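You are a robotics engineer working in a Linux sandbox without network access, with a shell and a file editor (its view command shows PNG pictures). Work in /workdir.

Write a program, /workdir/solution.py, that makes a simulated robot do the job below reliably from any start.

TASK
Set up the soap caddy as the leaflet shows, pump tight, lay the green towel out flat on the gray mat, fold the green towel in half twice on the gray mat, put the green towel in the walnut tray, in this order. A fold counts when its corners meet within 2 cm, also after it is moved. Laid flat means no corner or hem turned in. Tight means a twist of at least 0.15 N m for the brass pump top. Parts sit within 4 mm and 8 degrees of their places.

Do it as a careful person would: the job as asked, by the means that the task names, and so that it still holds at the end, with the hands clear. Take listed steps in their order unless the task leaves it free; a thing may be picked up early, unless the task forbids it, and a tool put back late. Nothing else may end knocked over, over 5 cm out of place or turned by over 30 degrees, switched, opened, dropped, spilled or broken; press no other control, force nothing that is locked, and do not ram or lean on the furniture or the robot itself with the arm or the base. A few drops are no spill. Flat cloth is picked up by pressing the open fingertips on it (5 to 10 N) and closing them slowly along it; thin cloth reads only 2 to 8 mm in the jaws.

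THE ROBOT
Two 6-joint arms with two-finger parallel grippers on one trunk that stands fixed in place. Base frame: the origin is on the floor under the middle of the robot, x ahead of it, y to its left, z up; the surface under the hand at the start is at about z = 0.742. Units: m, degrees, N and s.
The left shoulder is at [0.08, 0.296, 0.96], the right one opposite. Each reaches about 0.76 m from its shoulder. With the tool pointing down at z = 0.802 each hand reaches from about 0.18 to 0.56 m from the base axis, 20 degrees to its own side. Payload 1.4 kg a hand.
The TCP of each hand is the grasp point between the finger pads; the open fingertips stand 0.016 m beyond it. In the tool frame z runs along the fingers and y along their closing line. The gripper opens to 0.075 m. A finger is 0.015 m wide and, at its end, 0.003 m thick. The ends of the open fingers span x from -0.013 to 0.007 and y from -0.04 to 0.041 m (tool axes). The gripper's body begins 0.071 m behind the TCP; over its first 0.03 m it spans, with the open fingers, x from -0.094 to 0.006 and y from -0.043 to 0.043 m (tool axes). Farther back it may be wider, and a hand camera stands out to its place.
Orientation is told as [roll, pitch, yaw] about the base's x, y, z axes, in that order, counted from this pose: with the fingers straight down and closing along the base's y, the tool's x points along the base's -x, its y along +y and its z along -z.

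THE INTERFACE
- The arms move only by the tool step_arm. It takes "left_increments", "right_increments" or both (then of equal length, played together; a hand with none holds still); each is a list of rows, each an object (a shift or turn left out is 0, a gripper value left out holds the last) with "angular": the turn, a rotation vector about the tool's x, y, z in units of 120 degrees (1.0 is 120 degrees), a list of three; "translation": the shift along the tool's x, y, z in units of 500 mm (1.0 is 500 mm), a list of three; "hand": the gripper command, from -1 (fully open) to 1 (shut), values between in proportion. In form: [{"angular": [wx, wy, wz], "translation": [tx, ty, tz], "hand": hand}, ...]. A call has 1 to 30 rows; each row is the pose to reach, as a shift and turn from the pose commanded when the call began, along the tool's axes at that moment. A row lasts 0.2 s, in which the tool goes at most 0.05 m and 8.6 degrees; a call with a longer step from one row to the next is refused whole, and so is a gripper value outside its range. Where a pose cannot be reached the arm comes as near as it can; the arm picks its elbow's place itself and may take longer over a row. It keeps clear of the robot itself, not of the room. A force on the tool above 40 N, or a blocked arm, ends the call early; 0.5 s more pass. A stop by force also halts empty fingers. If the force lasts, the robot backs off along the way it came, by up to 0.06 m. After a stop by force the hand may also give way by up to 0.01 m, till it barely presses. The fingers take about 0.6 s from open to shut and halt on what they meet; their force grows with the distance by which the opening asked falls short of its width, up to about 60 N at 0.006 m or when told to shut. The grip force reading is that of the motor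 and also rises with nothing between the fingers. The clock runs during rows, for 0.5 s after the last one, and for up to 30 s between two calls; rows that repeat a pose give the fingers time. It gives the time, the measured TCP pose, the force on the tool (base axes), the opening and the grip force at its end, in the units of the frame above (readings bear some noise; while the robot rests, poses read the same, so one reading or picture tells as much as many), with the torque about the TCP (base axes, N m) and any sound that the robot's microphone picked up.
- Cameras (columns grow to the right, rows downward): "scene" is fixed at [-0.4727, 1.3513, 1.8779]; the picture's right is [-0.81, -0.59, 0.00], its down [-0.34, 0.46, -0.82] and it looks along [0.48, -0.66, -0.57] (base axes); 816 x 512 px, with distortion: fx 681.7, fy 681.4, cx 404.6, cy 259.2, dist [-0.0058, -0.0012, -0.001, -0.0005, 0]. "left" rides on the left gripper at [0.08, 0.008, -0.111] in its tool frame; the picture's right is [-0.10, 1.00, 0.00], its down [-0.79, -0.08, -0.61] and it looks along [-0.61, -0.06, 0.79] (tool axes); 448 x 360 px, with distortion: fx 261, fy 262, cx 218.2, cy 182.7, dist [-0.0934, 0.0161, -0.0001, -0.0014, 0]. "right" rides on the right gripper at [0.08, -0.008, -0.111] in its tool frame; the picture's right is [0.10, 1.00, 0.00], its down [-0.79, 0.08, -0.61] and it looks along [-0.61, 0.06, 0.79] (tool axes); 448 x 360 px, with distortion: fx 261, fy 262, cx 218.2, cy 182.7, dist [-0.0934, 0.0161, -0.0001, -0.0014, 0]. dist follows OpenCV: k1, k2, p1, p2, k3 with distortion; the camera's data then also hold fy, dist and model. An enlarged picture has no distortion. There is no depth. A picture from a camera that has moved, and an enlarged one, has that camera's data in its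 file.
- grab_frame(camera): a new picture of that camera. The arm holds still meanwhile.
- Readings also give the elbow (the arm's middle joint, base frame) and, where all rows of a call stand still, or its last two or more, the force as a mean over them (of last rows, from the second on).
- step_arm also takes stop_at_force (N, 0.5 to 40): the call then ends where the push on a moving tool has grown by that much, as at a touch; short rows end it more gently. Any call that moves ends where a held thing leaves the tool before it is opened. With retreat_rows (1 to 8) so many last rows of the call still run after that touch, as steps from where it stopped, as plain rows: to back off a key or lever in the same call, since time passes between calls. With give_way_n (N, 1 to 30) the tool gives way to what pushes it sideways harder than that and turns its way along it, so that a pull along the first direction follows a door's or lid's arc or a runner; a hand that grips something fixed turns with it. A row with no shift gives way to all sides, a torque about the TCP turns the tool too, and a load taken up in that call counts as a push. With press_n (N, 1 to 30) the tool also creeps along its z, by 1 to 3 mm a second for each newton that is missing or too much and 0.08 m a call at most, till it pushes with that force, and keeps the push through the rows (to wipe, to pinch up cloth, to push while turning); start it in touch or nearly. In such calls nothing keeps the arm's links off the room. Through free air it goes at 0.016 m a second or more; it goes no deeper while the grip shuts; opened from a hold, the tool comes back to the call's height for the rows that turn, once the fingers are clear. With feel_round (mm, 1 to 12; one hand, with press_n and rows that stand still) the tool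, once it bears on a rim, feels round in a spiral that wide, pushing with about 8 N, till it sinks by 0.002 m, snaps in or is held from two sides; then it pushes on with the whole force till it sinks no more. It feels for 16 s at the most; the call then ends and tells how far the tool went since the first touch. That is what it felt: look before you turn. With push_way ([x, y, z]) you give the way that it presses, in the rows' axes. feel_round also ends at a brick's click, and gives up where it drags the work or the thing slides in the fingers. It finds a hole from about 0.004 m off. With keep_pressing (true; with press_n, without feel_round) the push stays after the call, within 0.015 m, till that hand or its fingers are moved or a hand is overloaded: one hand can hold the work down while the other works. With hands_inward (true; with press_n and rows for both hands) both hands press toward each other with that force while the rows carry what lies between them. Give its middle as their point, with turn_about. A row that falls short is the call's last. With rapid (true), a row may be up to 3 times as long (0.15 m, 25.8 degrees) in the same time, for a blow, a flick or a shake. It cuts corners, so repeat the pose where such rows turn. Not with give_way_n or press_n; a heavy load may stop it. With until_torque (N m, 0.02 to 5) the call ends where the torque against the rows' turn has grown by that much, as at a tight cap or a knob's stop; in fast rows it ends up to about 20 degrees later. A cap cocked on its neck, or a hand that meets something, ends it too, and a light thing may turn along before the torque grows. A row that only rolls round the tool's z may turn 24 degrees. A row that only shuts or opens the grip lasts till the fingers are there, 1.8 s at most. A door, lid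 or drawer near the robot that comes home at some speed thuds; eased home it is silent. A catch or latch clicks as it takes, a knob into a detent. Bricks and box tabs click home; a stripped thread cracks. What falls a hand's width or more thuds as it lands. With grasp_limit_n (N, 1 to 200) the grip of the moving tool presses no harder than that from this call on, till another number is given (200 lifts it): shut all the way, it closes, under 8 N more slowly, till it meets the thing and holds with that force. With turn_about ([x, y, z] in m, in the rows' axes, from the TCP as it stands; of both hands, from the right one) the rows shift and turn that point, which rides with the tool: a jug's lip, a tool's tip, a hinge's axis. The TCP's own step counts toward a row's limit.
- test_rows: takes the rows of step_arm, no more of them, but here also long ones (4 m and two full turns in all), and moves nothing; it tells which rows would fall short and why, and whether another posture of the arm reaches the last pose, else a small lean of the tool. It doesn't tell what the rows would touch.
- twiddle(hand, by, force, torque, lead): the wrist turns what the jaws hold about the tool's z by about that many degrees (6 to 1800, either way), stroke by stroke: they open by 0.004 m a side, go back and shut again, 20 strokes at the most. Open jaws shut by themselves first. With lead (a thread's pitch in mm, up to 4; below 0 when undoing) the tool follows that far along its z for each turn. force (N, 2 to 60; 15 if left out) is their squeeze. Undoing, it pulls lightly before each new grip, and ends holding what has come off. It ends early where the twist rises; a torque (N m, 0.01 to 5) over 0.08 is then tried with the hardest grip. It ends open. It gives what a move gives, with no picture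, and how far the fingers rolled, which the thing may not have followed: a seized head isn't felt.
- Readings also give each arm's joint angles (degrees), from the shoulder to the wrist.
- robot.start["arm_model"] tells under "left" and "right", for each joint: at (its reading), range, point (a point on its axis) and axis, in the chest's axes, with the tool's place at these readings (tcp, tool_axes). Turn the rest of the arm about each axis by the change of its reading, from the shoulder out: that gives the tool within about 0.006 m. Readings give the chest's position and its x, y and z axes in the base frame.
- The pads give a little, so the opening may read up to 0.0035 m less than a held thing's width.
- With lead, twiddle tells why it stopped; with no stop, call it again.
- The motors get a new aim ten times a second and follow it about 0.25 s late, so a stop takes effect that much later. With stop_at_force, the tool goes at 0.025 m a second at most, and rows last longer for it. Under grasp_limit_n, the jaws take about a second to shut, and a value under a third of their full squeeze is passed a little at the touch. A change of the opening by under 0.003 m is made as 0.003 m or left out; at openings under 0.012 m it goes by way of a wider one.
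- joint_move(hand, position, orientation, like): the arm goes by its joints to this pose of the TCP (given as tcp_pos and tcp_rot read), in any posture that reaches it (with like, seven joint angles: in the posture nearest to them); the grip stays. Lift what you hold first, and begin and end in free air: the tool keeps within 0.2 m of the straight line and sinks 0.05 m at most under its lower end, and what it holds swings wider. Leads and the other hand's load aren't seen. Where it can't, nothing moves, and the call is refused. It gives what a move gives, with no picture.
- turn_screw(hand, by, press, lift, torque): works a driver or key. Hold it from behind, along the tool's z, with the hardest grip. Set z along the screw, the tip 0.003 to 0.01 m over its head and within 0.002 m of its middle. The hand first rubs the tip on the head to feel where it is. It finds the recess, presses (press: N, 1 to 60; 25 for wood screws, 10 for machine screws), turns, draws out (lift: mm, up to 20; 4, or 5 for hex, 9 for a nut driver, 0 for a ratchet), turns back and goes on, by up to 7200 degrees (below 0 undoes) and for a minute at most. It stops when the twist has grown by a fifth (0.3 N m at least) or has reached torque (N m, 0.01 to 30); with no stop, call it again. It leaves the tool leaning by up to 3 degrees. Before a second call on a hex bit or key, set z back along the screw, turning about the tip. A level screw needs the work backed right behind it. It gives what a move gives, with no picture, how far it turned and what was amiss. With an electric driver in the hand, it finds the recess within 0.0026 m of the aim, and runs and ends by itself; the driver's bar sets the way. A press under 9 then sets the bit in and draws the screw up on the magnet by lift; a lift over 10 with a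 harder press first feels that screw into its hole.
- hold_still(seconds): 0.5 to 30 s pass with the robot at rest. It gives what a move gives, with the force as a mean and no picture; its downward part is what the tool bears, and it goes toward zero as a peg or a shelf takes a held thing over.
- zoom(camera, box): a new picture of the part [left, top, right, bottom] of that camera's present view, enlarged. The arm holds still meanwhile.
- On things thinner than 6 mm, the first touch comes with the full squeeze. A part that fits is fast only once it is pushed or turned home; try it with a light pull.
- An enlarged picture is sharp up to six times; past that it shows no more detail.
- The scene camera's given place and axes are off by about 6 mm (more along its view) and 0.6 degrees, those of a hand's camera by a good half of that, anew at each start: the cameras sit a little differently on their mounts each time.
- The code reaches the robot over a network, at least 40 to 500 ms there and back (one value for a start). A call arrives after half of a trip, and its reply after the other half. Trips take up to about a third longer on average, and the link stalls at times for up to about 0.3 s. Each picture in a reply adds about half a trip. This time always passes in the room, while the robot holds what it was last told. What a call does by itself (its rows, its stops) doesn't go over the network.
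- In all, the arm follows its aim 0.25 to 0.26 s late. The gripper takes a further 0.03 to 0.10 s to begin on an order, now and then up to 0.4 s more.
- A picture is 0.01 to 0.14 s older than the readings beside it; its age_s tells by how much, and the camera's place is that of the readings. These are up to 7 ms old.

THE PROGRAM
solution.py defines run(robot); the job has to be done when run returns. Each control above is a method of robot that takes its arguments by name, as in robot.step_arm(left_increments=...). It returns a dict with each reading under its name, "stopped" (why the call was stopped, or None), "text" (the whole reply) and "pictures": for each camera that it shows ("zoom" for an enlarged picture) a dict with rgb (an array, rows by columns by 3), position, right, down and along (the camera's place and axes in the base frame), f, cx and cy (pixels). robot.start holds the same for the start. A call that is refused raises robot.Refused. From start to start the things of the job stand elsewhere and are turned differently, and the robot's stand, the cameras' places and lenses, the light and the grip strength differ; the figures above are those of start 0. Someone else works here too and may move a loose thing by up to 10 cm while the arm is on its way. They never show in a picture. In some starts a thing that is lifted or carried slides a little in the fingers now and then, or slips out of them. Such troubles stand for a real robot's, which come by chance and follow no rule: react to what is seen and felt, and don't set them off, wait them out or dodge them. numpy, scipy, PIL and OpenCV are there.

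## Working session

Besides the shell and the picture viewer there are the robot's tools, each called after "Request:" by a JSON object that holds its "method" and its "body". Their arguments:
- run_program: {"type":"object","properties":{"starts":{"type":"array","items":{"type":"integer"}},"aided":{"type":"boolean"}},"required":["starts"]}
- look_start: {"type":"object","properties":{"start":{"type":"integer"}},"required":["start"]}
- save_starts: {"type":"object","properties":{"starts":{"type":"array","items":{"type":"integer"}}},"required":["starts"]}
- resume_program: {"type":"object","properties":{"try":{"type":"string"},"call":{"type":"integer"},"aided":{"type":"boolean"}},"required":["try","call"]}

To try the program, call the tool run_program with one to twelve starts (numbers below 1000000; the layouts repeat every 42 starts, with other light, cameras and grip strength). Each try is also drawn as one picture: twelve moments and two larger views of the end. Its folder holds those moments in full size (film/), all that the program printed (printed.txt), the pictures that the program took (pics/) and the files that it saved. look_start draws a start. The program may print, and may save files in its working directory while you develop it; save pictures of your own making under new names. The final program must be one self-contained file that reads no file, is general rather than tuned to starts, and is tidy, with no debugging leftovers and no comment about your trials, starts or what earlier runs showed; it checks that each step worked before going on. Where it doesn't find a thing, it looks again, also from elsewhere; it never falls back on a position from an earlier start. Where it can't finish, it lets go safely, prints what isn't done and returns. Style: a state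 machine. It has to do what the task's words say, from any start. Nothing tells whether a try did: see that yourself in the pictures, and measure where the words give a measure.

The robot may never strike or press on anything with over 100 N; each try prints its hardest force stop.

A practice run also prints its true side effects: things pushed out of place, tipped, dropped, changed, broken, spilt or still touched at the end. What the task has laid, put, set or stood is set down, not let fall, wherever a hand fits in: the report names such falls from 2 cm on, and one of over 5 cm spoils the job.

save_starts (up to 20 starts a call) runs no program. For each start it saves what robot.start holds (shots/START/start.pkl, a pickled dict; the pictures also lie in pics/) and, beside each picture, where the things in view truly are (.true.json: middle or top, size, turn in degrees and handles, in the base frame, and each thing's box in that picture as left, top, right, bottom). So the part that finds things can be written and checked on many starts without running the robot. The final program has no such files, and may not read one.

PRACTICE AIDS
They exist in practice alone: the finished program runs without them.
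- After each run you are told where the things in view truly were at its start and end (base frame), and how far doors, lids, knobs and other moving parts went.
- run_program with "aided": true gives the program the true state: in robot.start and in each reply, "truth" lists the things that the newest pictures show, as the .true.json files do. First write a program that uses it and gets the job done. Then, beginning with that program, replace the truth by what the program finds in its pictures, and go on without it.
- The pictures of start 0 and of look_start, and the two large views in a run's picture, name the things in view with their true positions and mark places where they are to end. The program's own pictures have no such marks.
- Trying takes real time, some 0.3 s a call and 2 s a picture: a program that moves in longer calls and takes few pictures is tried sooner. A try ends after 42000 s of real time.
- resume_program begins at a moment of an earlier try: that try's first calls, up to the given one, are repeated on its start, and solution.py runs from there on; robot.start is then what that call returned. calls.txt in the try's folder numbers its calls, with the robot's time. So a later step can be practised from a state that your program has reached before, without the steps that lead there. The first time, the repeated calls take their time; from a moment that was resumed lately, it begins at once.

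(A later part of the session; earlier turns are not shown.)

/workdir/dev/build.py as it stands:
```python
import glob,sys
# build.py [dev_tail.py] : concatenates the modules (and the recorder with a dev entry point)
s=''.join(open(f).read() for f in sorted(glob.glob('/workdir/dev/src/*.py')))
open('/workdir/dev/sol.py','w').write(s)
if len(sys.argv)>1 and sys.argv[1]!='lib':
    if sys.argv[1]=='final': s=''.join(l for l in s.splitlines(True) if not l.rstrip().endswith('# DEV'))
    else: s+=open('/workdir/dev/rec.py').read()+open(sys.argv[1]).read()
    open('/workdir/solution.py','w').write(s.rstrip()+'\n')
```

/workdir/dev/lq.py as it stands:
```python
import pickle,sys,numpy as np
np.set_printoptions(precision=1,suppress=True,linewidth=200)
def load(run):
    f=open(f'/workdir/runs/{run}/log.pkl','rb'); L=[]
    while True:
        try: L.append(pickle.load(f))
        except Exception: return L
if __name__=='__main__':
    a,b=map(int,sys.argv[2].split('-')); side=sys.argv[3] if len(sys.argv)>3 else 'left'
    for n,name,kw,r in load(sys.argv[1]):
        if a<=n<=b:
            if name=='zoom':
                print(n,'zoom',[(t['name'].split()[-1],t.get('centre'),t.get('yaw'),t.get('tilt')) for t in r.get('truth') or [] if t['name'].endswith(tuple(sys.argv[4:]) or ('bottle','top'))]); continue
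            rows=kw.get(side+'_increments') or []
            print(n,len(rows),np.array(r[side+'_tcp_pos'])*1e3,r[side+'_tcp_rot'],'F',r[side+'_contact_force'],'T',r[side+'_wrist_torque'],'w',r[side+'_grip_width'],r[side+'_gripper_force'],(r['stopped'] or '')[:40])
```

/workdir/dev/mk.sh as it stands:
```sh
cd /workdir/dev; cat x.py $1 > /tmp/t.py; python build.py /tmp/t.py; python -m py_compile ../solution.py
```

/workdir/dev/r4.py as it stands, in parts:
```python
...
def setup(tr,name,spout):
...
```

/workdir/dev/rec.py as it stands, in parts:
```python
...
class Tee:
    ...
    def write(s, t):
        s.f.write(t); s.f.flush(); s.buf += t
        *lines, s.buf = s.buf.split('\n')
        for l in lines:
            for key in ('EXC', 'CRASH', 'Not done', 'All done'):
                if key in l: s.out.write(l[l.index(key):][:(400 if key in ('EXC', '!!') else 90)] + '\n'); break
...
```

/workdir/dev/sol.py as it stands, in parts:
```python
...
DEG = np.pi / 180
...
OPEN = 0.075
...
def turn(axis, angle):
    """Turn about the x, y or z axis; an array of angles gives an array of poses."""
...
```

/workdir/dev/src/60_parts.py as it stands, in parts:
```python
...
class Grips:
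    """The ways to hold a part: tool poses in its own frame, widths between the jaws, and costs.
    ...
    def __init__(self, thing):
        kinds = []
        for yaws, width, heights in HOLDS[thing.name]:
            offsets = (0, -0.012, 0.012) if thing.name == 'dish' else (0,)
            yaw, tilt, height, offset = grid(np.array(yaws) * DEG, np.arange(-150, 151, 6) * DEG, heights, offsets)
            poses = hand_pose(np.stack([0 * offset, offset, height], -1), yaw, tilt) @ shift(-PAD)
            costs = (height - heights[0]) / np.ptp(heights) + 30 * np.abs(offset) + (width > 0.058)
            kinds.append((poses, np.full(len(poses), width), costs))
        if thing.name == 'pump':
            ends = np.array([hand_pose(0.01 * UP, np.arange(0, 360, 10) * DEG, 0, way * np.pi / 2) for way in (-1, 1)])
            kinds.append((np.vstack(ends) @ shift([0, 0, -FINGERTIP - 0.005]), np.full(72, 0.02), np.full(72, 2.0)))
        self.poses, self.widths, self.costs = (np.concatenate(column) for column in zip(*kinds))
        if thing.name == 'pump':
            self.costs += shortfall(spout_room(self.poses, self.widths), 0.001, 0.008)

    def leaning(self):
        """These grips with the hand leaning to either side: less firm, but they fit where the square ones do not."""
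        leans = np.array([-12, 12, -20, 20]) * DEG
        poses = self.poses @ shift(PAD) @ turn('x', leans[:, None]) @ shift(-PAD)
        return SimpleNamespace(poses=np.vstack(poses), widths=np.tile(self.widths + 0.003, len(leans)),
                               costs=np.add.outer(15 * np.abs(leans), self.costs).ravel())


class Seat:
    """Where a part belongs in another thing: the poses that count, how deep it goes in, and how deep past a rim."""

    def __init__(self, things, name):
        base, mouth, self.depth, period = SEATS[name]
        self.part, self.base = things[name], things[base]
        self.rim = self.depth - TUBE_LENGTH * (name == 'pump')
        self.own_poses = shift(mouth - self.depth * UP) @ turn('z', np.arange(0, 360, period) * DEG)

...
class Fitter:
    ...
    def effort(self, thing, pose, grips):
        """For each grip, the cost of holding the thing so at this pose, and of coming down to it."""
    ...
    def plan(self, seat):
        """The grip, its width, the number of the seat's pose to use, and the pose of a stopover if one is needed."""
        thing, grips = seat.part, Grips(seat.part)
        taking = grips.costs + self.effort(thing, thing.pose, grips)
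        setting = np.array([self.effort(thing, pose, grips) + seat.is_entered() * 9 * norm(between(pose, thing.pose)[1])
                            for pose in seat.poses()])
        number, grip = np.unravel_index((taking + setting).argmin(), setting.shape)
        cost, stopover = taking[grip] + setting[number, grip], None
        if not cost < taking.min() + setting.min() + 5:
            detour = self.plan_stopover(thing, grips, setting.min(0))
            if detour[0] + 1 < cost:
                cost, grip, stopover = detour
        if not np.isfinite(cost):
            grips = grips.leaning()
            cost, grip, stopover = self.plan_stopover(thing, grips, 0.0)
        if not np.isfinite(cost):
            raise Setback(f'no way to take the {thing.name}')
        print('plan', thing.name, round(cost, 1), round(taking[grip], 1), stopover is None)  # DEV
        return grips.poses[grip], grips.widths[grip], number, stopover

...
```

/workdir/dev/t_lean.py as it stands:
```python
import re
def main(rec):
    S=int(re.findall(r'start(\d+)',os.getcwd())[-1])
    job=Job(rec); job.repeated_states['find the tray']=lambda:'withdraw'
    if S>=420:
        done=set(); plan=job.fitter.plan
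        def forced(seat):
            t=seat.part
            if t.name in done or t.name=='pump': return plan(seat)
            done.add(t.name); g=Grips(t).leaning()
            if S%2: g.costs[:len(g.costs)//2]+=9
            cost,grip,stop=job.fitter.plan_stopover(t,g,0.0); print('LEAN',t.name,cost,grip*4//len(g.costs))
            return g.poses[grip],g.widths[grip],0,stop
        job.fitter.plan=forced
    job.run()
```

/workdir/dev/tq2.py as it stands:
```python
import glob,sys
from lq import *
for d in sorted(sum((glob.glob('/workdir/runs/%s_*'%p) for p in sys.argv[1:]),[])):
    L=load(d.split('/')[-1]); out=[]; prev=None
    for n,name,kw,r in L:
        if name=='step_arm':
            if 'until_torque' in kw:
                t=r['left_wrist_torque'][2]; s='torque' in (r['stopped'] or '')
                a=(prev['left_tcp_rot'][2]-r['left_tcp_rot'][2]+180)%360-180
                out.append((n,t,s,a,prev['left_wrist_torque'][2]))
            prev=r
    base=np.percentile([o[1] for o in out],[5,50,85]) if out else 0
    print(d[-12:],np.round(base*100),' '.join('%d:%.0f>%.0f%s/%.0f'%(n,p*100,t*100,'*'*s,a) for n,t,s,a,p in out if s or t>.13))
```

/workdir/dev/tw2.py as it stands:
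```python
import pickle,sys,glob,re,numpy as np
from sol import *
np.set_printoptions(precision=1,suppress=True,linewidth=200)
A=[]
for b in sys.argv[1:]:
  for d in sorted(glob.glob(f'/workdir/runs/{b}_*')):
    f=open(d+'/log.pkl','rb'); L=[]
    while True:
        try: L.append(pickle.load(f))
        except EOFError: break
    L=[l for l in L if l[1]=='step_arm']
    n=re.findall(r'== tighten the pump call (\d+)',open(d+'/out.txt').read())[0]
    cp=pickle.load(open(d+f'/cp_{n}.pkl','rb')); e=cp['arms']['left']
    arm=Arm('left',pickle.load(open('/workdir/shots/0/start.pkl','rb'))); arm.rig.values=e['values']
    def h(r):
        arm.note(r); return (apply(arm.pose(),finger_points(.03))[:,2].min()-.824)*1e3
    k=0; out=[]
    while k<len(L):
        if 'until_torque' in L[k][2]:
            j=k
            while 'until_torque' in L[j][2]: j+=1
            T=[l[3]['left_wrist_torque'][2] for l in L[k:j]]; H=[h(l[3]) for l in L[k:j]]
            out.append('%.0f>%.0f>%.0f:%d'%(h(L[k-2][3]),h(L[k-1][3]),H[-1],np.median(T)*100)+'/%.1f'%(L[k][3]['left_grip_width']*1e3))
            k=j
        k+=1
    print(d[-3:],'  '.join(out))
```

Request:
{"method": "run_program", "body": {"starts": [415,41,420,427,441,454], "aided": true}}

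```text
start 415: the program ran to its end; ended at 551 s after 419 calls; force stops 0; side effects: none; picture: runs/081_start415/film.png
truly, at the start (base frame, m): square soap bottle middle [0.382, 0.474, 0.785], turned -42.0 degrees; votive candle middle [0.285, 0.478, 0.765], turned -137.0 degrees; soap dish middle [0.218, 0.355, 0.749], turned 17.0 degrees; guest soap middle [0.21, 0.214, 0.751], turned -9.0 degrees; brass pump top middle [0.441, 0.374, 0.755], turned 131.0 degrees; green towel middle [0.54, -0.435, 0.761], its own corners [[0.538, -0.345, 0.743], [0.488, -0.442, 0.743], [0.477, -0.514, 0.763], [0.616, -0.349, 0.743]], 33% lying open; gray mat top [0.355, -0.045, 0.742], turned -90.0 degrees; walnut tray top [0.263, -0.415, 0.746], turned -86.0 degrees; pump stand middle [0.399, 0.383, 0.76], turned -90.0 degrees; marble soap caddy middle [0.35, 0.26, 0.751], turned -90.0 degrees; walnut tray middle [0.263, -0.415, 0.751], turned -86.0 degrees
truly, at the end (base frame, m): square soap bottle middle [0.383, 0.294, 0.793], turned -91.0 degrees; votive candle middle [0.384, 0.223, 0.779], turned 162.0 degrees; soap dish middle [0.319, 0.26, 0.765], turned -90.0 degrees; guest soap middle [0.318, 0.259, 0.776], turned -91.0 degrees; brass pump top middle [0.374, 0.296, 0.831], turned 169.0 degrees; green towel middle [0.54, -0.435, 0.761], its own corners [[0.538, -0.345, 0.743], [0.488, -0.442, 0.743], [0.477, -0.514, 0.763], [0.616, -0.349, 0.743]], 33% lying open; gray mat top [0.355, -0.045, 0.742], turned -90.0 degrees; walnut tray top [0.263, -0.415, 0.746], turned -86.0 degrees; marble soap caddy middle [0.35, 0.26, 0.751], turned -90.0 degrees; pump stand middle [0.399, 0.383, 0.76], turned -90.0 degrees; walnut tray middle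 [0.263, -0.415, 0.751], turned -86.0 degrees; soap caddy leaflet middle [0.624, 0.228, 0.873], turned -91.0 degrees
Not done: towel flat on the mat, first fold, second fold, towel neatly in the tray

start 41: the program ran to its end; ended at 678 s after 532 calls; force stops 0; side effects: none; picture: runs/081_start41/film.png
truly, at the start (base frame, m): square soap bottle middle [0.379, 0.39, 0.785], turned -97.0 degrees; votive candle middle [0.36, 0.506, 0.765], turned -40.0 degrees; soap dish middle [0.565, 0.517, 0.749], turned -167.0 degrees; guest soap middle [0.371, 0.276, 0.751], turned 118.0 degrees; brass pump top middle [0.457, 0.52, 0.755], turned -48.0 degrees; green towel middle [0.661, -0.367, 0.76], its own corners [[0.688, -0.281, 0.743], [0.607, -0.356, 0.743], [0.604, -0.403, 0.79], [0.766, -0.302, 0.743]], 32% lying open; gray mat top [0.505, 0.005, 0.742], turned -90.0 degrees; walnut tray top [0.436, -0.376, 0.746], turned -87.0 degrees; pump stand middle [0.549, 0.433, 0.76], turned -90.0 degrees; marble soap caddy middle [0.5, 0.31, 0.751], turned -90.0 degrees; walnut tray middle [0.436, -0.376, 0.751], turned -87.0 degrees
truly, at the end (base frame, m): square soap bottle middle [0.533, 0.344, 0.793], turned -91.0 degrees; votive candle middle [0.533, 0.274, 0.779], turned -144.0 degrees; soap dish middle [0.468, 0.31, 0.765], turned 90.0 degrees; guest soap middle [0.469, 0.308, 0.776], turned 90.0 degrees; brass pump top middle [0.524, 0.343, 0.831], turned -173.0 degrees; green towel middle [0.661, -0.367, 0.76], its own corners [[0.688, -0.281, 0.743], [0.607, -0.356, 0.743], [0.604, -0.403, 0.79], [0.766, -0.302, 0.743]], 32% lying open; gray mat top [0.505, 0.005, 0.742], turned -90.0 degrees; walnut tray top [0.436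, -0.376, 0.746], turned -87.0 degrees; walnut tray middle [0.436, -0.376, 0.751], turned -87.0 degrees; marble soap caddy middle [0.5, 0.31, 0.751], turned -90.0 degrees; pump stand middle [0.549, 0.433, 0.76], turned -90.0 degrees
Not done: towel flat on the mat, first fold, second fold, towel neatly in the tray

start 420: the program ran to its end; ended at 772 s after 599 calls; force stops 0; side effects: none; picture: runs/081_start420/film.png
truly, at the start (base frame, m): square soap bottle middle [0.246, 0.501, 0.785], turned -20.0 degrees; votive candle middle [0.324, 0.486, 0.765], turned -176.0 degrees; soap dish middle [0.208, 0.345, 0.749], turned -14.0 degrees; guest soap middle [0.222, 0.265, 0.751], turned 6.0 degrees; brass pump top middle [0.443, 0.532, 0.755], turned -149.0 degrees; green towel middle [0.533, -0.331, 0.759], its own corners [[0.515, -0.233, 0.743], [0.481, -0.344, 0.743], [0.479, -0.415, 0.763], [0.588, -0.232, 0.743]], 34% lying open; gray mat top [0.355, 0.005, 0.742], turned -90.0 degrees; walnut tray top [0.293, -0.38, 0.746], turned -101.0 degrees; pump stand middle [0.399, 0.433, 0.76], turned -90.0 degrees; marble soap caddy middle [0.35, 0.31, 0.751], turned -90.0 degrees; walnut tray middle [0.293, -0.38, 0.751], turned -101.0 degrees
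truly, at the end (base frame, m): square soap bottle middle [0.383, 0.344, 0.793], turned -91.0 degrees; votive candle middle [0.383, 0.273, 0.779], turned 117.0 degrees; soap dish middle [0.201, 0.32, 0.749], turned -13.0 degrees; guest soap middle [0.221, 0.263, 0.751], turned 4.0 degrees; brass pump top middle [0.391, 0.343, 0.831], turned -10.0 degrees; green towel middle [0.533, -0.331, 0.759], its own corners [[0.515, -0.233, 0.743], [0.481, -0.344, 0.743], [0.479, -0.415, 0.763], [0.588, -0.232, 0.743]], 34% lying open; gray mat top [0.355, 0.005, 0.742], turned -90.0 degrees; walnut tray top [0.293, -0.38, 0.746], turned -101.0 degrees; marble soap caddy middle [0.35, 0.31, 0.751], turned -90.0 degrees; walnut tray middle [0.293, -0.38, 0.751], turned -101.0 degrees; pump stand middle [0.399, 0.433, 0.76], turned -90.0 degrees; soap caddy leaflet middle [0.685, 0.189, 0.873], turned -96.0 degrees
Not done: dish in its pocket, soap in the dish, towel flat on the mat, first fold, second

start 427: the program ran to its end; ended at 682 s after 580 calls; force stops 0; side effects: none; picture: runs/081_start427/film.png
truly, at the start (base frame, m): square soap bottle middle [0.35, 0.591, 0.785], turned 141.0 degrees; votive candle middle [0.368, 0.501, 0.765], turned 34.0 degrees; soap dish middle [0.609, 0.463, 0.749], turned -26.0 degrees; guest soap middle [0.278, 0.317, 0.751], turned 11.0 degrees; brass pump top middle [0.532, 0.561, 0.755], turned 84.0 degrees; green towel middle [0.551, -0.354, 0.759], its own corners [[0.558, -0.259, 0.743], [0.459, -0.334, 0.77], [0.477, -0.442, 0.745], [0.64, -0.27, 0.743]], 38% lying open; gray mat top [0.405, 0.055, 0.742], turned -90.0 degrees; walnut tray top [0.375, -0.311, 0.746], turned -90.0 degrees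; pump stand middle [0.449, 0.483, 0.76], turned -90.0 degrees; marble soap caddy middle [0.4, 0.36, 0.751], turned -90.0 degrees; walnut tray middle [0.375, -0.311, 0.751], turned -90.0 degrees
truly, at the end (base frame, m): square soap bottle middle [0.433, 0.394, 0.793], turned 89.0 degrees; votive candle middle [0.434, 0.323, 0.779], turned -13.0 degrees; soap dish middle [0.368, 0.359, 0.765], turned 90.0 degrees; guest soap middle [0.367, 0.36, 0.776], turned -91.0 degrees; brass pump top middle [0.441, 0.39, 0.831], turned -28.0 degrees; green towel middle [0.551, -0.354, 0.759], its own corners [[0.558, -0.259, 0.743], [0.459, -0.334, 0.77], [0.477, -0.442, 0.745], [0.64, -0.27, 0.743]], 38% lying open; gray mat top [0.405, 0.055, 0.742], turned -90.0 degrees; walnut tray top [0.375, -0.311, 0.746], turned -90.0 degrees; walnut tray middle [0.375, -0.311, 0.751], turned -90.0 degrees; marble soap caddy middle [0.4, 0.36, 0.751], turned -90.0 degrees; pump stand middle [0.449, 0.483, 0.76], turned -90.0 degrees; soap caddy leaflet middle [0.72, 0.178, 0.873], turned -91.0 degrees
Not done: towel flat on the mat, first fold, second fold, towel neatly in the tray

start 441: the program ran to its end; ended at 668 s after 474 calls; force stops 0; side effects: none; picture: runs/081_start441/film.png
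truly, at the start (base frame, m): square soap bottle middle [0.692, 0.431, 0.785], turned 5.0 degrees; votive candle middle [0.384, 0.33, 0.765], turned -102.0 degrees; soap dish middle [0.362, 0.415, 0.749], turned -8.0 degrees; guest soap middle [0.358, 0.251, 0.751], turned 3.0 degrees; brass pump top middle [0.47, 0.453, 0.755], turned -52.0 degrees; green towel middle [0.63, -0.358, 0.758], its own corners [[0.615, -0.262, 0.743], [0.58, -0.37, 0.743], [0.583, -0.458, 0.763], [0.69, -0.251, 0.743]], 34% lying open; gray mat top [0.505, 0.005, 0.742], turned -90.0 degrees; walnut tray top [0.421, -0.377, 0.746], turned -98.0 degrees; pump stand middle [0.549, 0.433, 0.76], turned -90.0 degrees; marble soap caddy middle [0.5, 0.31, 0.751], turned -90.0 degrees; walnut tray middle [0.421, -0.377, 0.751], turned -98.0 degrees
truly, at the end (base frame, m): square soap bottle middle [0.533, 0.344, 0.793], turned -1.0 degrees; votive candle middle [0.533, 0.273, 0.779], turned -94.0 degrees; soap dish middle [0.468, 0.31, 0.765], turned -90.0 degrees; guest soap middle [0.468, 0.31, 0.776], turned -90.0 degrees; brass pump top middle [0.524, 0.344, 0.831], turned 178.0 degrees; green towel middle [0.63, -0.358, 0.758], its own corners [[0.615, -0.262, 0.743], [0.58, -0.37, 0.743], [0.583, -0.458, 0.763], [0.69, -0.251, 0.743]], 34% lying open; gray mat top [0.505, 0.005, 0.742], turned -90.0 degrees; walnut tray top [0.421, -0.377, 0.746], turned -98.0 degrees; walnut tray middle [0.421, -0.377, 0.751], turned -98.0 degrees; marble soap caddy middle [0.5, 0.31, 0.751], turned -90.0 degrees; pump stand middle [0.549, 0.433, 0.76], turned -90.0 degrees
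Not done: towel flat on the mat, first fold, second fold, towel neatly in the tray

start 454: the program ran to its end; ended at 645 s after 414 calls; force stops 0; side effects: none; picture: runs/081_start454/film.png
truly, at the start (base frame, m): square soap bottle middle [0.358, 0.435, 0.785], turned 1.0 degrees; votive candle middle [0.262, 0.396, 0.765], turned -94.0 degrees; soap dish middle [0.515, 0.539, 0.749], turned -38.0 degrees; guest soap middle [0.259, 0.248, 0.751], turned 10.0 degrees; brass pump top middle [0.434, 0.537, 0.755], turned -86.0 degrees; green towel middle [0.576, -0.346, 0.76], its own corners [[0.579, -0.255, 0.743], [0.521, -0.35, 0.743], [0.52, -0.412, 0.767], [0.639, -0.258, 0.743]], 35% lying open; gray mat top [0.405, 0.005, 0.742], turned -90.0 degrees; walnut tray top [0.349, -0.35, 0.746], turned -81.0 degrees; pump stand middle [0.449, 0.433, 0.76], turned -90.0 degrees; walnut tray middle [0.349, -0.35, 0.751], turned -81.0 degrees; marble soap caddy middle [0.4, 0.31, 0.751], turned -90.0 degrees
truly, at the end (base frame, m): square soap bottle middle [0.433, 0.344, 0.793], turned -1.0 degrees; votive candle middle [0.433, 0.273, 0.779], turned -129.0 degrees; soap dish middle [0.583, 0.543, 0.749], turned -41.0 degrees; guest soap middle [0.259, 0.248, 0.751], turned 10.0 degrees; brass pump top middle [0.442, 0.342, 0.831], turned -11.0 degrees; green towel middle [0.576, -0.346, 0.76], its own corners [[0.579, -0.255, 0.743], [0.521, -0.35, 0.743], [0.52, -0.412, 0.767], [0.639, -0.258, 0.743]], 35% lying open; gray mat top [0.405, 0.005, 0.742], turned -90.0 degrees; walnut tray top [0.349, -0.35, 0.746], turned -81.0 degrees; walnut tray middle [0.349, -0.35, 0.751], turned -81.0 degrees; marble soap caddy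 middle [0.4, 0.31, 0.751], turned -90.0 degrees; pump stand middle [0.449, 0.433, 0.76], turned -90.0 degrees; soap caddy leaflet middle [0.728, 0.228, 0.873], turned -90.0 degrees
CRASH Traceback (most recent call last):
CRASH Traceback (most recent call last):
CRASH Traceback (most recent call last):
CRASH Traceback (most recent call last):
CRASH Traceback (most recent call last):
CRASH Traceback (most recent call last):
Not done: dish in its pocket, soap in the dish, towel flat on the mat, first fold, second
```

```bash
cd /workdir/dev; python tw2.py 081; python tq2.py 081; for s in 420 454; do echo "#### $s"; sed -n '/== seat the dish/,$p' ../runs/081_start$s/out.txt | cut -c1-330 | head -42; done; echo; sed -n '/== seat the soap/,$p' ../runs/081_start415/out.txt | cut -c1-400 | head -12;  grep -h -A1 LEAN ../runs/081_start{427,441}/out.txt | cut -c1-300
```

```text
t41 14>16>14:9/28.6  12>15>13:11/29.1  9>10>9:10/28.6  9>8>6:12/29.1  9>7>6:11/28.6  11>10>10:18/29.1
415 15>14>13:7/28.7  13>13>11:11/29.0  11>10>9:9/28.8  10>10>9:9/29.0  10>9>8:11/28.7  10>10>9:20/29.0
420 15>13>12:11/29.0  14>12>11:11/28.9  12>11>10:10/29.0  11>12>10:10/28.9  10>11>9:11/29.0  11>10>9:27/28.6
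427 14>16>15:7/29.0  14>14>11:9/28.7  11>10>9:7/29.0  10>11>9:8/28.7  10>10>9:8/29.0  10>8>8:21/28.7
441 15>14>13:10/28.7  13>13>11:9/29.0  12>12>10:9/28.7  11>11>10:10/29.0  10>10>8:10/28.7  11>11>10:28/29.0
454 14>14>13:11/28.8  14>11>10:11/28.8  15>15>12:11/29.0  11>12>11:11/28.8  12>11>9:11/29.0  11>12>11:22/28.6
/081_start41 [ 7. 11. 13.] 188:12>14/25 225:13>15/21 254:6>30/26
081_start415 [ 6. 10. 12.] 180:12>16/24 241:13>28/21 242:28>31/7
081_start420 [ 8. 11. 13.] 368:11>14/25 383:9>14/28 393:3>14/21 429:12>15/24 444:11>27/24 445:27>31/6
081_start427 [ 6.  9. 11.] 300:7>14/28 301:14>28/20 302:28>35/7
081_start441 [ 6. 10. 12.] 231:9>21/27 232:21>28/16 233:28>28/6 234:28>41/5
081_start454 [ 8. 11. 13.] 204:13>14/21 226:11>14/24 246:8>14/9 255:10>14/25 273:10>22/24 274:22>37/12
#### 420
== seat the dish call 529 t=657 cpu=60
confirm dish 0.75 0.75 [0.4 1.5 6.3] [0.5 0.2 0.  6.4]
LEAN dish 10.490400770989082 1
confirm dish 0.53 [-0.7 -0.2 -0.  -6.8]
confirm dish 0.47 [ 0.3  0.3 -0.   0.7]
 grip 0.0061Setback in "seat the dish": the jaws missed the dish
== set down call 543 t=680 cpu=65
== let go call 543 t=680 cpu=65
== seat the dish call 545 t=683 cpu=65
confirm dish 0.16 0.29 [   8.7  276.5 -134.9] [-1.3 -5.9  0.  19.1]
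lost dish
confirm dish 0.73 0.73 [0.5 6.  4.1] [0.1 0.2 0.  4.5]
Setback in "seat the dish": no way to take the dish
== set down call 561 t=699 cpu=73
== let go call 561 t=699 cpu=73
== seat the dish call 562 t=707 cpu=73
confirm dish 0.76 0.76 [ 0.4 -2.   2.9] [-0.2 -0.   0.  -4.5]
Setback in "seat the dish": no way to take the dish
== set down call 568 t=712 cpu=79
== let go call 568 t=712 cpu=79
== seat the dish call 569 t=720 cpu=79
confirm dish 0.77 0.77 [ 0.3 -5.1 -3.8] [-0.3 -0.1  0.   1. ]
Setback in "seat the dish": no way to take the dish
== set down call 575 t=724 cpu=85
== let go call 575 t=724 cpu=85
== seat the dish call 576 t=732 cpu=85
confirm dish 0.75 0.75 [ 0.5 -1.9  3.1] [ 0.2  0.2  0.  -0.5]
Setback in "seat the dish": no way to take the dish
== set down call 582 t=736 cpu=91
== let go call 582 t=736 cpu=91
== seat the dish call 583 t=745 cpu=91
confirm dish 0.76 0.76 [ 0.4 -2.7  0.6] [-0.1  0.2  0.   0.7]
Setback in "seat the dish": no way to take the dish
== set down call 589 t=749 cpu=98
== let go call 589 t=749 cpu=98
== seat the dish call 590 t=758 cpu=98
confirm dish 0.76 0.76 [ 0.2 -1.7  1.9] [-0.  -0.2  0.  -1.7]
Setback in "seat the dish": no way to take the dish
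== set down call 596 t=762 cpu=103
== let go call 596 t=762 cpu=103
== withdraw call 597 t=770 cpu=103
Not done: dish in its pocket, soap in the dish, towel flat on the mat, first fold, second fold, towel neatly in the tray
#### 454
== seat the dish call 353 t=526 cpu=49
confirm dish 0.85 0.85 [-1.7 -5.   9.4] [ 4.7  5.3 -0.  24.6]
LEAN dish 10.097918042555278 1
confirm dish 0.25 [-3.  -4.6  0.   1.3]
confirm dish 0.44 [-7.1 -6.7  0.  -5.9]
 grip 0.0Setback in "seat the dish": the jaws missed the dish
== set down call 368 t=556 cpu=54
== let go call 368 t=556 cpu=54
== seat the dish call 370 t=560 cpu=54
confirm dish 0.32 0.65 [ -2.5 -13.8   1.7] [14.3 15.7 -2.5 -9.8]
!! CRASH Traceback (most recent call last):
  File "solution.py", line 2677, in run
    state = states[state]()
  File "solution.py", line 2526, in <lambda>
    'seat the dish': lambda: self.seat('dish', 4, 'seat the soap'),
                             ~~~~~~~~~^^^^^^^^^^^^^^^^^^^^^^^^^^^^
  File "solution.py", line 2549, in seat
    self.fitter.place(name)
    ~~~~~~~~~~~~~~~~~^^^^^^
  File "solution.py", line 1808, in place
    grip, width, number, stopover = self.plan(seat)
                                    ~~~~~~~~~^^^^^^
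  File "solution.py", line 2827, in forced
    if t.name in done or t.name=='pump': return plan(seat)
                                                ~~~~^^^^^^
  File "solution.py", line 1659, in plan
    print('plan', thing.name, round(cost, 1), round(taking[grip], 1), stopover is None)  # DEV
                                                    ~~~~~~^^^^^^
IndexError: index 1140 is out of bounds for axis 0 with size 918

Setback in "seat the dish": index 1140 is out of bounds for axis 0 with size 918
== set down call 376 t=565 cpu=60
== let go call 376 t=565 cpu=60
== seat the dish call 377 t=574 cpu=60
confirm dish 0.65 0.69 [1.2 2.1 6.9] [ 1.7 -0.6  0.  -0.2]
!! CRASH Traceback (most recent call last):
  File "solution.py", line 2677, in run
    state = states[state]()
  File "solution.py", line 2526, in <lambda>
    'seat the dish': lambda: self.seat('dish', 4, 'seat the soap'),
                             ~~~~~~~~~^^^^^^^^^^^^^^^^^^^^^^^^^^^^
  File "solution.py", line 2549, in seat

== seat the soap call 375 t=501 cpu=44
confirm soap 0.54 0.54 [  1.4 -13.4  -1.2] [ 0.4 -1.   0.1  2.8]
plan soap 2.5 1.0 True
confirm soap 0.67 [-0.3  0.7  0.  -0.3]
confirm soap 0.66 [-0.1 -0.2  0.  -2.1]
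 grip 0.0394 H 0.37 [0.2 0.4 1. ] B 0.52 4 H 0.38 [ 0.1 -0.3 -0.5] r12 r11 B 0.23 4 H 0.37 [ 0.2 -0.1  4.8] r11 r-0 down [-0.3 -0.8  0.5]
caddy 0.72 [-0.  -0.3  0.7] confirm soap 0.48 0.47 [  1.5 -17.8   4.6] [-0.4 -0.6  0.1 -8.9]
 filled True [-0.4 -0.6  0.1] [ 0.   0.  -0.5]
== check the caddy call 413 t=540 cpu=46
caddy 0.59 [-0.4  0.6  1.8] check {'bottle': np.float64(0.48), 'candle': np.float64(0.74), 'dish': np.float64(0.75), 'soap': np.float64(0.63), 'pump': np.float64(0.53)}
== find the tray call 417 t=545 cpu=47
== withdraw call 417 t=545 cpu=47
LEAN bottle 10.84940414495274 2
confirm bottle 0.58 [ 1.2  0.5  0.1 -1. ]
--
LEAN candle 10.837145842046969 2
confirm candle 0.75 [ 1.5 -0.4  0.  -0. ]
--
LEAN dish 21.84397749468785 2
confirm dish 0.65 [ 3.   1.1  0.1 -1. ]
--
LEAN soap 13.08665931039701 2
confirm soap 0.47 [-0.1  0.1  0.1 -6.8]
--
LEAN bottle 11.642049091192568 2
confirm bottle 0.5 [  1.4   0.5   0.  -19.6]
--
LEAN candle 10.893075494998637 2
confirm candle 0.72 [0.9 0.4 0.  0. ]
--
LEAN dish 21.34330074805823 3
confirm dish 0.68 [ 1.4  0.4  0.  -5.2]
--
LEAN soap 13.143793965034295 2
confirm soap 0.58 [-0.6 -0.3  0.1 -5.2]
```

```bash
cd /workdir/dev; python - <<'E'
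p='src/60_parts.py'; s=open(p).read()
def rep(a,b):
    global s
    assert s.count(a)==1,a
    s=s.replace(a,b)
a=s.index('    def leaning(self):'); b=s.index('class Seat:')
s=s[:a]+'''    def askew(self):
        """These grips turned off square with the part's sides: less firm, but they fit where the others do not."""
        skews = np.array([[-26], [-18], [-10], [10], [18], [26]]) * DEG
        slants = np.abs(skews) * self.has_sides
        widths = self.widths / np.cos(slants) + 0.018 * np.tan(slants)
        costs = np.where(widths < OPEN - 0.008, self.costs + 8 * slants, np.inf)
        return SimpleNamespace(poses=np.vstack(turn('z', skews) @ self.poses), widths=widths.ravel(), costs=costs.ravel())


'''+s[b:]
rep('''        kinds = []
''','''        kinds, self.has_sides = [], not thing.own_solids[0].is_round
''')
rep('grips.leaning()','grips.askew()')
rep("round(cost, 1), round(taking[grip], 1), stopover","round(cost, 1), grip, stopover")
rep('''        return SimpleNamespace(poses=np.vstack(turn('z', skews) @ self.poses), widths=widths.ravel(), costs=costs.ravel())
''','''        poses = np.vstack(turn('z', skews) @ self.poses)
        return SimpleNamespace(poses=poses, widths=widths.ravel(), costs=costs.ravel())
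''')
open(p,'w').write(s)
E
sed -i 's/leaning()/askew()/; s/if S%2: g.costs.*/g.costs.reshape(6,-1)[[(2,3),(1,2,3,4),(0,5)][S%3],]+=9/; s/grip\*4/grip*6/' t_lean.py; sh mk.sh t_lean.py; cat > r6.py <<'E'
from r4 import *
bad=pickle.load(open('bad_soap.pkl','rb'))+pickle.load(open('bad_bottle.pkl','rb'))
for name,S,spout,pose in bad:
    if name=='pump': continue
    b,T,F,c=setup(dict(L)[S],name,spout); t=T[name]; t.pose=pose; g=Grips(t).askew()
    e=g.costs+F.effort(t,t.pose,g); print(name,S,'%.1f'%e.min(),e.argmin()*6//len(e),end='; ')
E
python r6.py
```

```text
soap 0 2.7 1; soap 0 4.4 1; soap 0 3.7 0; soap 0 3.7 5; soap 0 2.9 2; soap 0 2.6 1; soap 0 3.7 0; soap 0 3.7 5; soap 0 3.7 0; soap 37 1.5 2; soap 37 4.9 5; soap 13 3.1 4; soap 13 3.9 5; soap 16 2.6 1; soap 16 3.7 0; soap 16 1.5 3; soap 16 3.6 1; soap 16 3.5 1; soap 16 2.6 4; dish 7 3.3 3; dish 7 3.7 4; dish 7 4.2 4; dish 7 4.0 4; dish 7 3.2 3; dish 7 2.6 3; dish 7 3.0 3; dish 7 4.1 4; dish 7 inf 0; dish 7 2.6 3; dish 34 2.9 3; dish 34 2.8 3; bottle 21 3.3 2; bottle 21 2.9 3; bottle 21 3.2 4; bottle 21 2.4 2; bottle 21 4.0 4; bottle 21 3.2 4; bottle 21 inf 0; bottle 21 2.1 3; bottle 38 4.5 4; bottle 38 4.4 4; bottle 38 3.4 3; bottle 38 3.1 3; candle 10 3.9 1; 
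```

```bash
cd /workdir/dev; sed -i "s/    if S>=420:/    if S>=420:\n        job.repeated_states['seat the pump']=lambda:'seat the candle'; job.repeated_states['check the caddy']=lambda:'withdraw'/" t_lean.py; sh mk.sh t_lean.py
```

```text
(no output)
```

Request:
{"method": "run_program", "body": {"starts": [420,427,441,454,422,436], "aided": true}}

```text
start 420: the program ran to its end; ended at 382 s after 294 calls; force stops 0; side effects: none; picture: runs/082_start420/film.png
truly, at the start (base frame, m): square soap bottle middle [0.246, 0.501, 0.785], turned -20.0 degrees; votive candle middle [0.324, 0.486, 0.765], turned -176.0 degrees; soap dish middle [0.208, 0.345, 0.749], turned -14.0 degrees; guest soap middle [0.222, 0.265, 0.751], turned 6.0 degrees; brass pump top middle [0.443, 0.532, 0.755], turned -149.0 degrees; green towel middle [0.533, -0.331, 0.759], its own corners [[0.515, -0.233, 0.743], [0.481, -0.344, 0.743], [0.479, -0.415, 0.763], [0.588, -0.232, 0.743]], 34% lying open; gray mat top [0.355, 0.005, 0.742], turned -90.0 degrees; walnut tray top [0.293, -0.38, 0.746], turned -101.0 degrees; pump stand middle [0.399, 0.433, 0.76], turned -90.0 degrees; marble soap caddy middle [0.35, 0.31, 0.751], turned -90.0 degrees; walnut tray middle [0.293, -0.38, 0.751], turned -101.0 degrees
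truly, at the end (base frame, m): square soap bottle middle [0.383, 0.344, 0.793], turned -90.0 degrees; votive candle middle [0.384, 0.273, 0.779], turned 145.0 degrees; soap dish middle [0.318, 0.311, 0.765], turned -90.0 degrees; guest soap middle [0.316, 0.312, 0.776], turned -90.0 degrees; brass pump top middle [0.443, 0.532, 0.755], turned -149.0 degrees; green towel middle [0.533, -0.331, 0.759], its own corners [[0.515, -0.233, 0.743], [0.481, -0.344, 0.743], [0.479, -0.415, 0.763], [0.588, -0.232, 0.743]], 34% lying open; gray mat top [0.355, 0.005, 0.742], turned -90.0 degrees; walnut tray top [0.293, -0.38, 0.746], turned -101.0 degrees; marble soap caddy middle [0.35, 0.31, 0.751], turned -90.0 degrees; walnut tray middle [0.293, -0.38, 0.751], turned -101.0 degrees; pump stand middle [0.399, 0.433, 0.76], turned -90.0 degrees; soap caddy leaflet middle [0.685, 0.189, 0.873], turned -96.0 degrees
Not done: soap in the dish, towel flat on the mat, first fold, second fold, towel neatly i

start 427: the program ran to its end; ended at 351 s after 290 calls; force stops 0; side effects: none; picture: runs/082_start427/film.png
truly, at the start (base frame, m): square soap bottle middle [0.35, 0.591, 0.785], turned 141.0 degrees; votive candle middle [0.368, 0.501, 0.765], turned 34.0 degrees; soap dish middle [0.609, 0.463, 0.749], turned -26.0 degrees; guest soap middle [0.278, 0.317, 0.751], turned 11.0 degrees; brass pump top middle [0.532, 0.561, 0.755], turned 84.0 degrees; green towel middle [0.551, -0.354, 0.759], its own corners [[0.558, -0.259, 0.743], [0.459, -0.334, 0.77], [0.477, -0.442, 0.745], [0.64, -0.27, 0.743]], 38% lying open; gray mat top [0.405, 0.055, 0.742], turned -90.0 degrees; walnut tray top [0.375, -0.311, 0.746], turned -90.0 degrees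; pump stand middle [0.449, 0.483, 0.76], turned -90.0 degrees; marble soap caddy middle [0.4, 0.36, 0.751], turned -90.0 degrees; walnut tray middle [0.375, -0.311, 0.751], turned -90.0 degrees
truly, at the end (base frame, m): square soap bottle middle [0.433, 0.394, 0.793], turned 90.0 degrees; votive candle middle [0.433, 0.323, 0.779], turned -23.0 degrees; soap dish middle [0.368, 0.36, 0.765], turned -90.0 degrees; guest soap middle [0.367, 0.358, 0.776], turned -91.0 degrees; brass pump top middle [0.532, 0.561, 0.755], turned 84.0 degrees; green towel middle [0.551, -0.354, 0.759], its own corners [[0.558, -0.259, 0.743], [0.459, -0.334, 0.77], [0.477, -0.442, 0.745], [0.64, -0.27, 0.743]], 38% lying open; gray mat top [0.405, 0.055, 0.742], turned -90.0 degrees; walnut tray top [0.375, -0.311, 0.746], turned -90.0 degrees; walnut tray middle [0.375, -0.311, 0.751], turned -90.0 degrees; marble soap caddy middle [0.4, 0.36, 0.751], turned -90.0 degrees; pump stand middle [0.449, 0.483, 0.76], turned -90.0 degrees; soap caddy leaflet middle [0.72, 0.178, 0.873], turned -91.0 degrees
Not done: soap in the dish, towel flat on the mat, first fold, second fold, towel neatly i

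start 441: the program ran to its end; ended at 435 s after 316 calls; force stops 0; side effects: none; picture: runs/082_start441/film.png
truly, at the start (base frame, m): square soap bottle middle [0.692, 0.431, 0.785], turned 5.0 degrees; votive candle middle [0.384, 0.33, 0.765], turned -102.0 degrees; soap dish middle [0.362, 0.415, 0.749], turned -8.0 degrees; guest soap middle [0.358, 0.251, 0.751], turned 3.0 degrees; brass pump top middle [0.47, 0.453, 0.755], turned -52.0 degrees; green towel middle [0.63, -0.358, 0.758], its own corners [[0.615, -0.262, 0.743], [0.58, -0.37, 0.743], [0.583, -0.458, 0.763], [0.69, -0.251, 0.743]], 34% lying open; gray mat top [0.505, 0.005, 0.742], turned -90.0 degrees; walnut tray top [0.421, -0.377, 0.746], turned -98.0 degrees; pump stand middle [0.549, 0.433, 0.76], turned -90.0 degrees; marble soap caddy middle [0.5, 0.31, 0.751], turned -90.0 degrees; walnut tray middle [0.421, -0.377, 0.751], turned -98.0 degrees
truly, at the end (base frame, m): square soap bottle middle [0.533, 0.344, 0.793], turned 0.0 degrees; votive candle middle [0.533, 0.273, 0.779], turned -114.0 degrees; soap dish middle [0.468, 0.31, 0.765], turned -90.0 degrees; guest soap middle [0.47, 0.311, 0.776], turned 90.0 degrees; brass pump top middle [0.47, 0.453, 0.755], turned -52.0 degrees; green towel middle [0.63, -0.358, 0.758], its own corners [[0.615, -0.262, 0.743], [0.58, -0.37, 0.743], [0.583, -0.458, 0.763], [0.69, -0.251, 0.743]], 34% lying open; gray mat top [0.505, 0.005, 0.742], turned -90.0 degrees; walnut tray top [0.421, -0.377, 0.746], turned -98.0 degrees; walnut tray middle [0.421, -0.377, 0.751], turned -98.0 degrees; marble soap caddy middle [0.5, 0.31, 0.751], turned -90.0 degrees; pump stand middle [0.549, 0.433, 0.76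], turned -90.0 degrees
Not done: soap in the dish, towel flat on the mat, first fold, second fold, towel neatly i

start 454: the program ran to its end; ended at 1094 s after 660 calls; force stops 0; side effects: none; picture: runs/082_start454/film.png
truly, at the start (base frame, m): square soap bottle middle [0.358, 0.435, 0.785], turned 1.0 degrees; votive candle middle [0.262, 0.396, 0.765], turned -94.0 degrees; soap dish middle [0.515, 0.539, 0.749], turned -38.0 degrees; guest soap middle [0.259, 0.248, 0.751], turned 10.0 degrees; brass pump top middle [0.434, 0.537, 0.755], turned -86.0 degrees; green towel middle [0.576, -0.346, 0.76], its own corners [[0.579, -0.255, 0.743], [0.521, -0.35, 0.743], [0.52, -0.412, 0.767], [0.639, -0.258, 0.743]], 35% lying open; gray mat top [0.405, 0.005, 0.742], turned -90.0 degrees; walnut tray top [0.349, -0.35, 0.746], turned -81.0 degrees; pump stand middle [0.449, 0.433, 0.76], turned -90.0 degrees; walnut tray middle [0.349, -0.35, 0.751], turned -81.0 degrees; marble soap caddy middle [0.4, 0.31, 0.751], turned -90.0 degrees
truly, at the end (base frame, m): square soap bottle middle [0.376, 0.388, 0.789], turned 0.0 degrees; votive candle middle [0.262, 0.396, 0.765], turned -94.0 degrees; soap dish middle [0.515, 0.539, 0.749], turned -38.0 degrees; guest soap middle [0.259, 0.248, 0.751], turned 10.0 degrees; brass pump top middle [0.434, 0.537, 0.755], turned -86.0 degrees; green towel middle [0.576, -0.346, 0.76], its own corners [[0.579, -0.255, 0.743], [0.521, -0.35, 0.743], [0.52, -0.412, 0.767], [0.639, -0.258, 0.743]], 35% lying open; gray mat top [0.405, 0.005, 0.742], turned -90.0 degrees; walnut tray top [0.349, -0.35, 0.746], turned -81.0 degrees; walnut tray middle [0.349, -0.35, 0.751], turned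 -81.0 degrees; marble soap caddy middle [0.4, 0.31, 0.751], turned -90.0 degrees; pump stand middle [0.449, 0.433, 0.76], turned -90.0 degrees; soap caddy leaflet middle [0.728, 0.228, 0.873], turned -90.0 degrees
Not done: bottle in its pocket, pump on and tight, candle in its pocket, dish in its pocke

start 422: the program ran to its end; ended at 387 s after 300 calls; force stops 0; side effects: none; picture: runs/082_start422/film.png
truly, at the start (base frame, m): square soap bottle middle [0.558, 0.449, 0.785], turned -113.0 degrees; votive candle middle [0.386, 0.5, 0.765], turned 49.0 degrees; soap dish middle [0.296, 0.512, 0.749], turned -178.0 degrees; guest soap middle [0.265, 0.345, 0.751], turned 9.0 degrees; brass pump top middle [0.537, 0.58, 0.755], turned -14.0 degrees; green towel middle [0.565, -0.304, 0.76], its own corners [[0.577, -0.208, 0.743], [0.514, -0.298, 0.743], [0.47, -0.414, 0.761], [0.648, -0.229, 0.743]], 36% lying open; gray mat top [0.405, 0.055, 0.742], turned -90.0 degrees; walnut tray top [0.352, -0.334, 0.746], turned -107.0 degrees; marble soap caddy middle [0.4, 0.36, 0.751], turned -90.0 degrees; pump stand middle [0.474, 0.529, 0.76], turned -98.0 degrees; walnut tray middle [0.352, -0.334, 0.751], turned -107.0 degrees
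truly, at the end (base frame, m): square soap bottle middle [0.434, 0.394, 0.793], turned -90.0 degrees; votive candle middle [0.433, 0.323, 0.779], turned -17.0 degrees; soap dish middle [0.368, 0.36, 0.765], turned 90.0 degrees; guest soap middle [0.368, 0.36, 0.776], turned 90.0 degrees; brass pump top middle [0.537, 0.58, 0.755], turned -14.0 degrees; green towel middle [0.565, -0.304, 0.76], its own corners [[0.577, -0.208, 0.743], [0.514, -0.298, 0.743], [0.47, -0.414, 0.761], [0.648, -0.229, 0.743]], 36% lying open; gray mat top [0.405, 0.055, 0.742], turned -90.0 degrees; walnut tray top [0.352, -0.334, 0.746], turned -107.0 degrees; walnut tray middle [0.352, -0.334, 0.751], turned -107.0 degrees; marble soap caddy middle [0.4, 0.36, 0.751], turned -90.0 degrees; pump stand middle [0.474, 0.529, 0.76], turned -98.0 degrees; soap caddy leaflet middle [0.728, 0.231, 0.873], turned -96.0 degrees
Not done: soap in the dish, towel flat on the mat, first fold, second fold, towel neatly i

start 436: the program ran to its end; ended at 398 s after 325 calls; force stops 0; side effects: none; picture: runs/082_start436/film.png
truly, at the start (base frame, m): square soap bottle middle [0.261, 0.52, 0.785], turned 173.0 degrees; votive candle middle [0.226, 0.331, 0.765], turned -90.0 degrees; soap dish middle [0.262, 0.429, 0.749], turned 0.0 degrees; guest soap middle [0.233, 0.264, 0.751], turned 4.0 degrees; brass pump top middle [0.402, 0.5, 0.755], turned -92.0 degrees; green towel middle [0.526, -0.365, 0.759], its own corners [[0.555, -0.282, 0.743], [0.47, -0.352, 0.743], [0.461, -0.409, 0.771], [0.595, -0.276, 0.743]], 33% lying open; gray mat top [0.355, 0.005, 0.742], turned -90.0 degrees; walnut tray top [0.312, -0.375, 0.746], turned -92.0 degrees;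 pump stand middle [0.399, 0.433, 0.76], turned -90.0 degrees; marble soap caddy middle [0.35, 0.31, 0.751], turned -90.0 degrees; walnut tray middle [0.312, -0.375, 0.751], turned -92.0 degrees
truly, at the end (base frame, m): square soap bottle middle [0.383, 0.344, 0.793], turned 89.0 degrees; votive candle middle [0.384, 0.273, 0.779], turned -117.0 degrees; soap dish middle [0.317, 0.31, 0.765], turned -90.0 degrees; guest soap middle [0.317, 0.309, 0.776], turned -91.0 degrees; brass pump top middle [0.402, 0.5, 0.755], turned -92.0 degrees; green towel middle [0.526, -0.365, 0.759], its own corners [[0.555, -0.282, 0.743], [0.47, -0.352, 0.743], [0.461, -0.409, 0.771], [0.595, -0.276, 0.743]], 33% lying open; gray mat top [0.355, 0.005, 0.742], turned -90.0 degrees; walnut tray top [0.312, -0.375, 0.746], turned -92.0 degrees; marble soap caddy middle [0.35, 0.31, 0.751], turned -90.0 degrees; walnut tray middle [0.312, -0.375, 0.751], turned -92.0 degrees; pump stand middle [0.399, 0.433, 0.76], turned -90.0 degrees; soap caddy leaflet middle [0.688, 0.183, 0.873], turned -85.0 degrees
Not done: soap in the dish, towel flat on the mat, first fold, second fold, towel neatly i
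```

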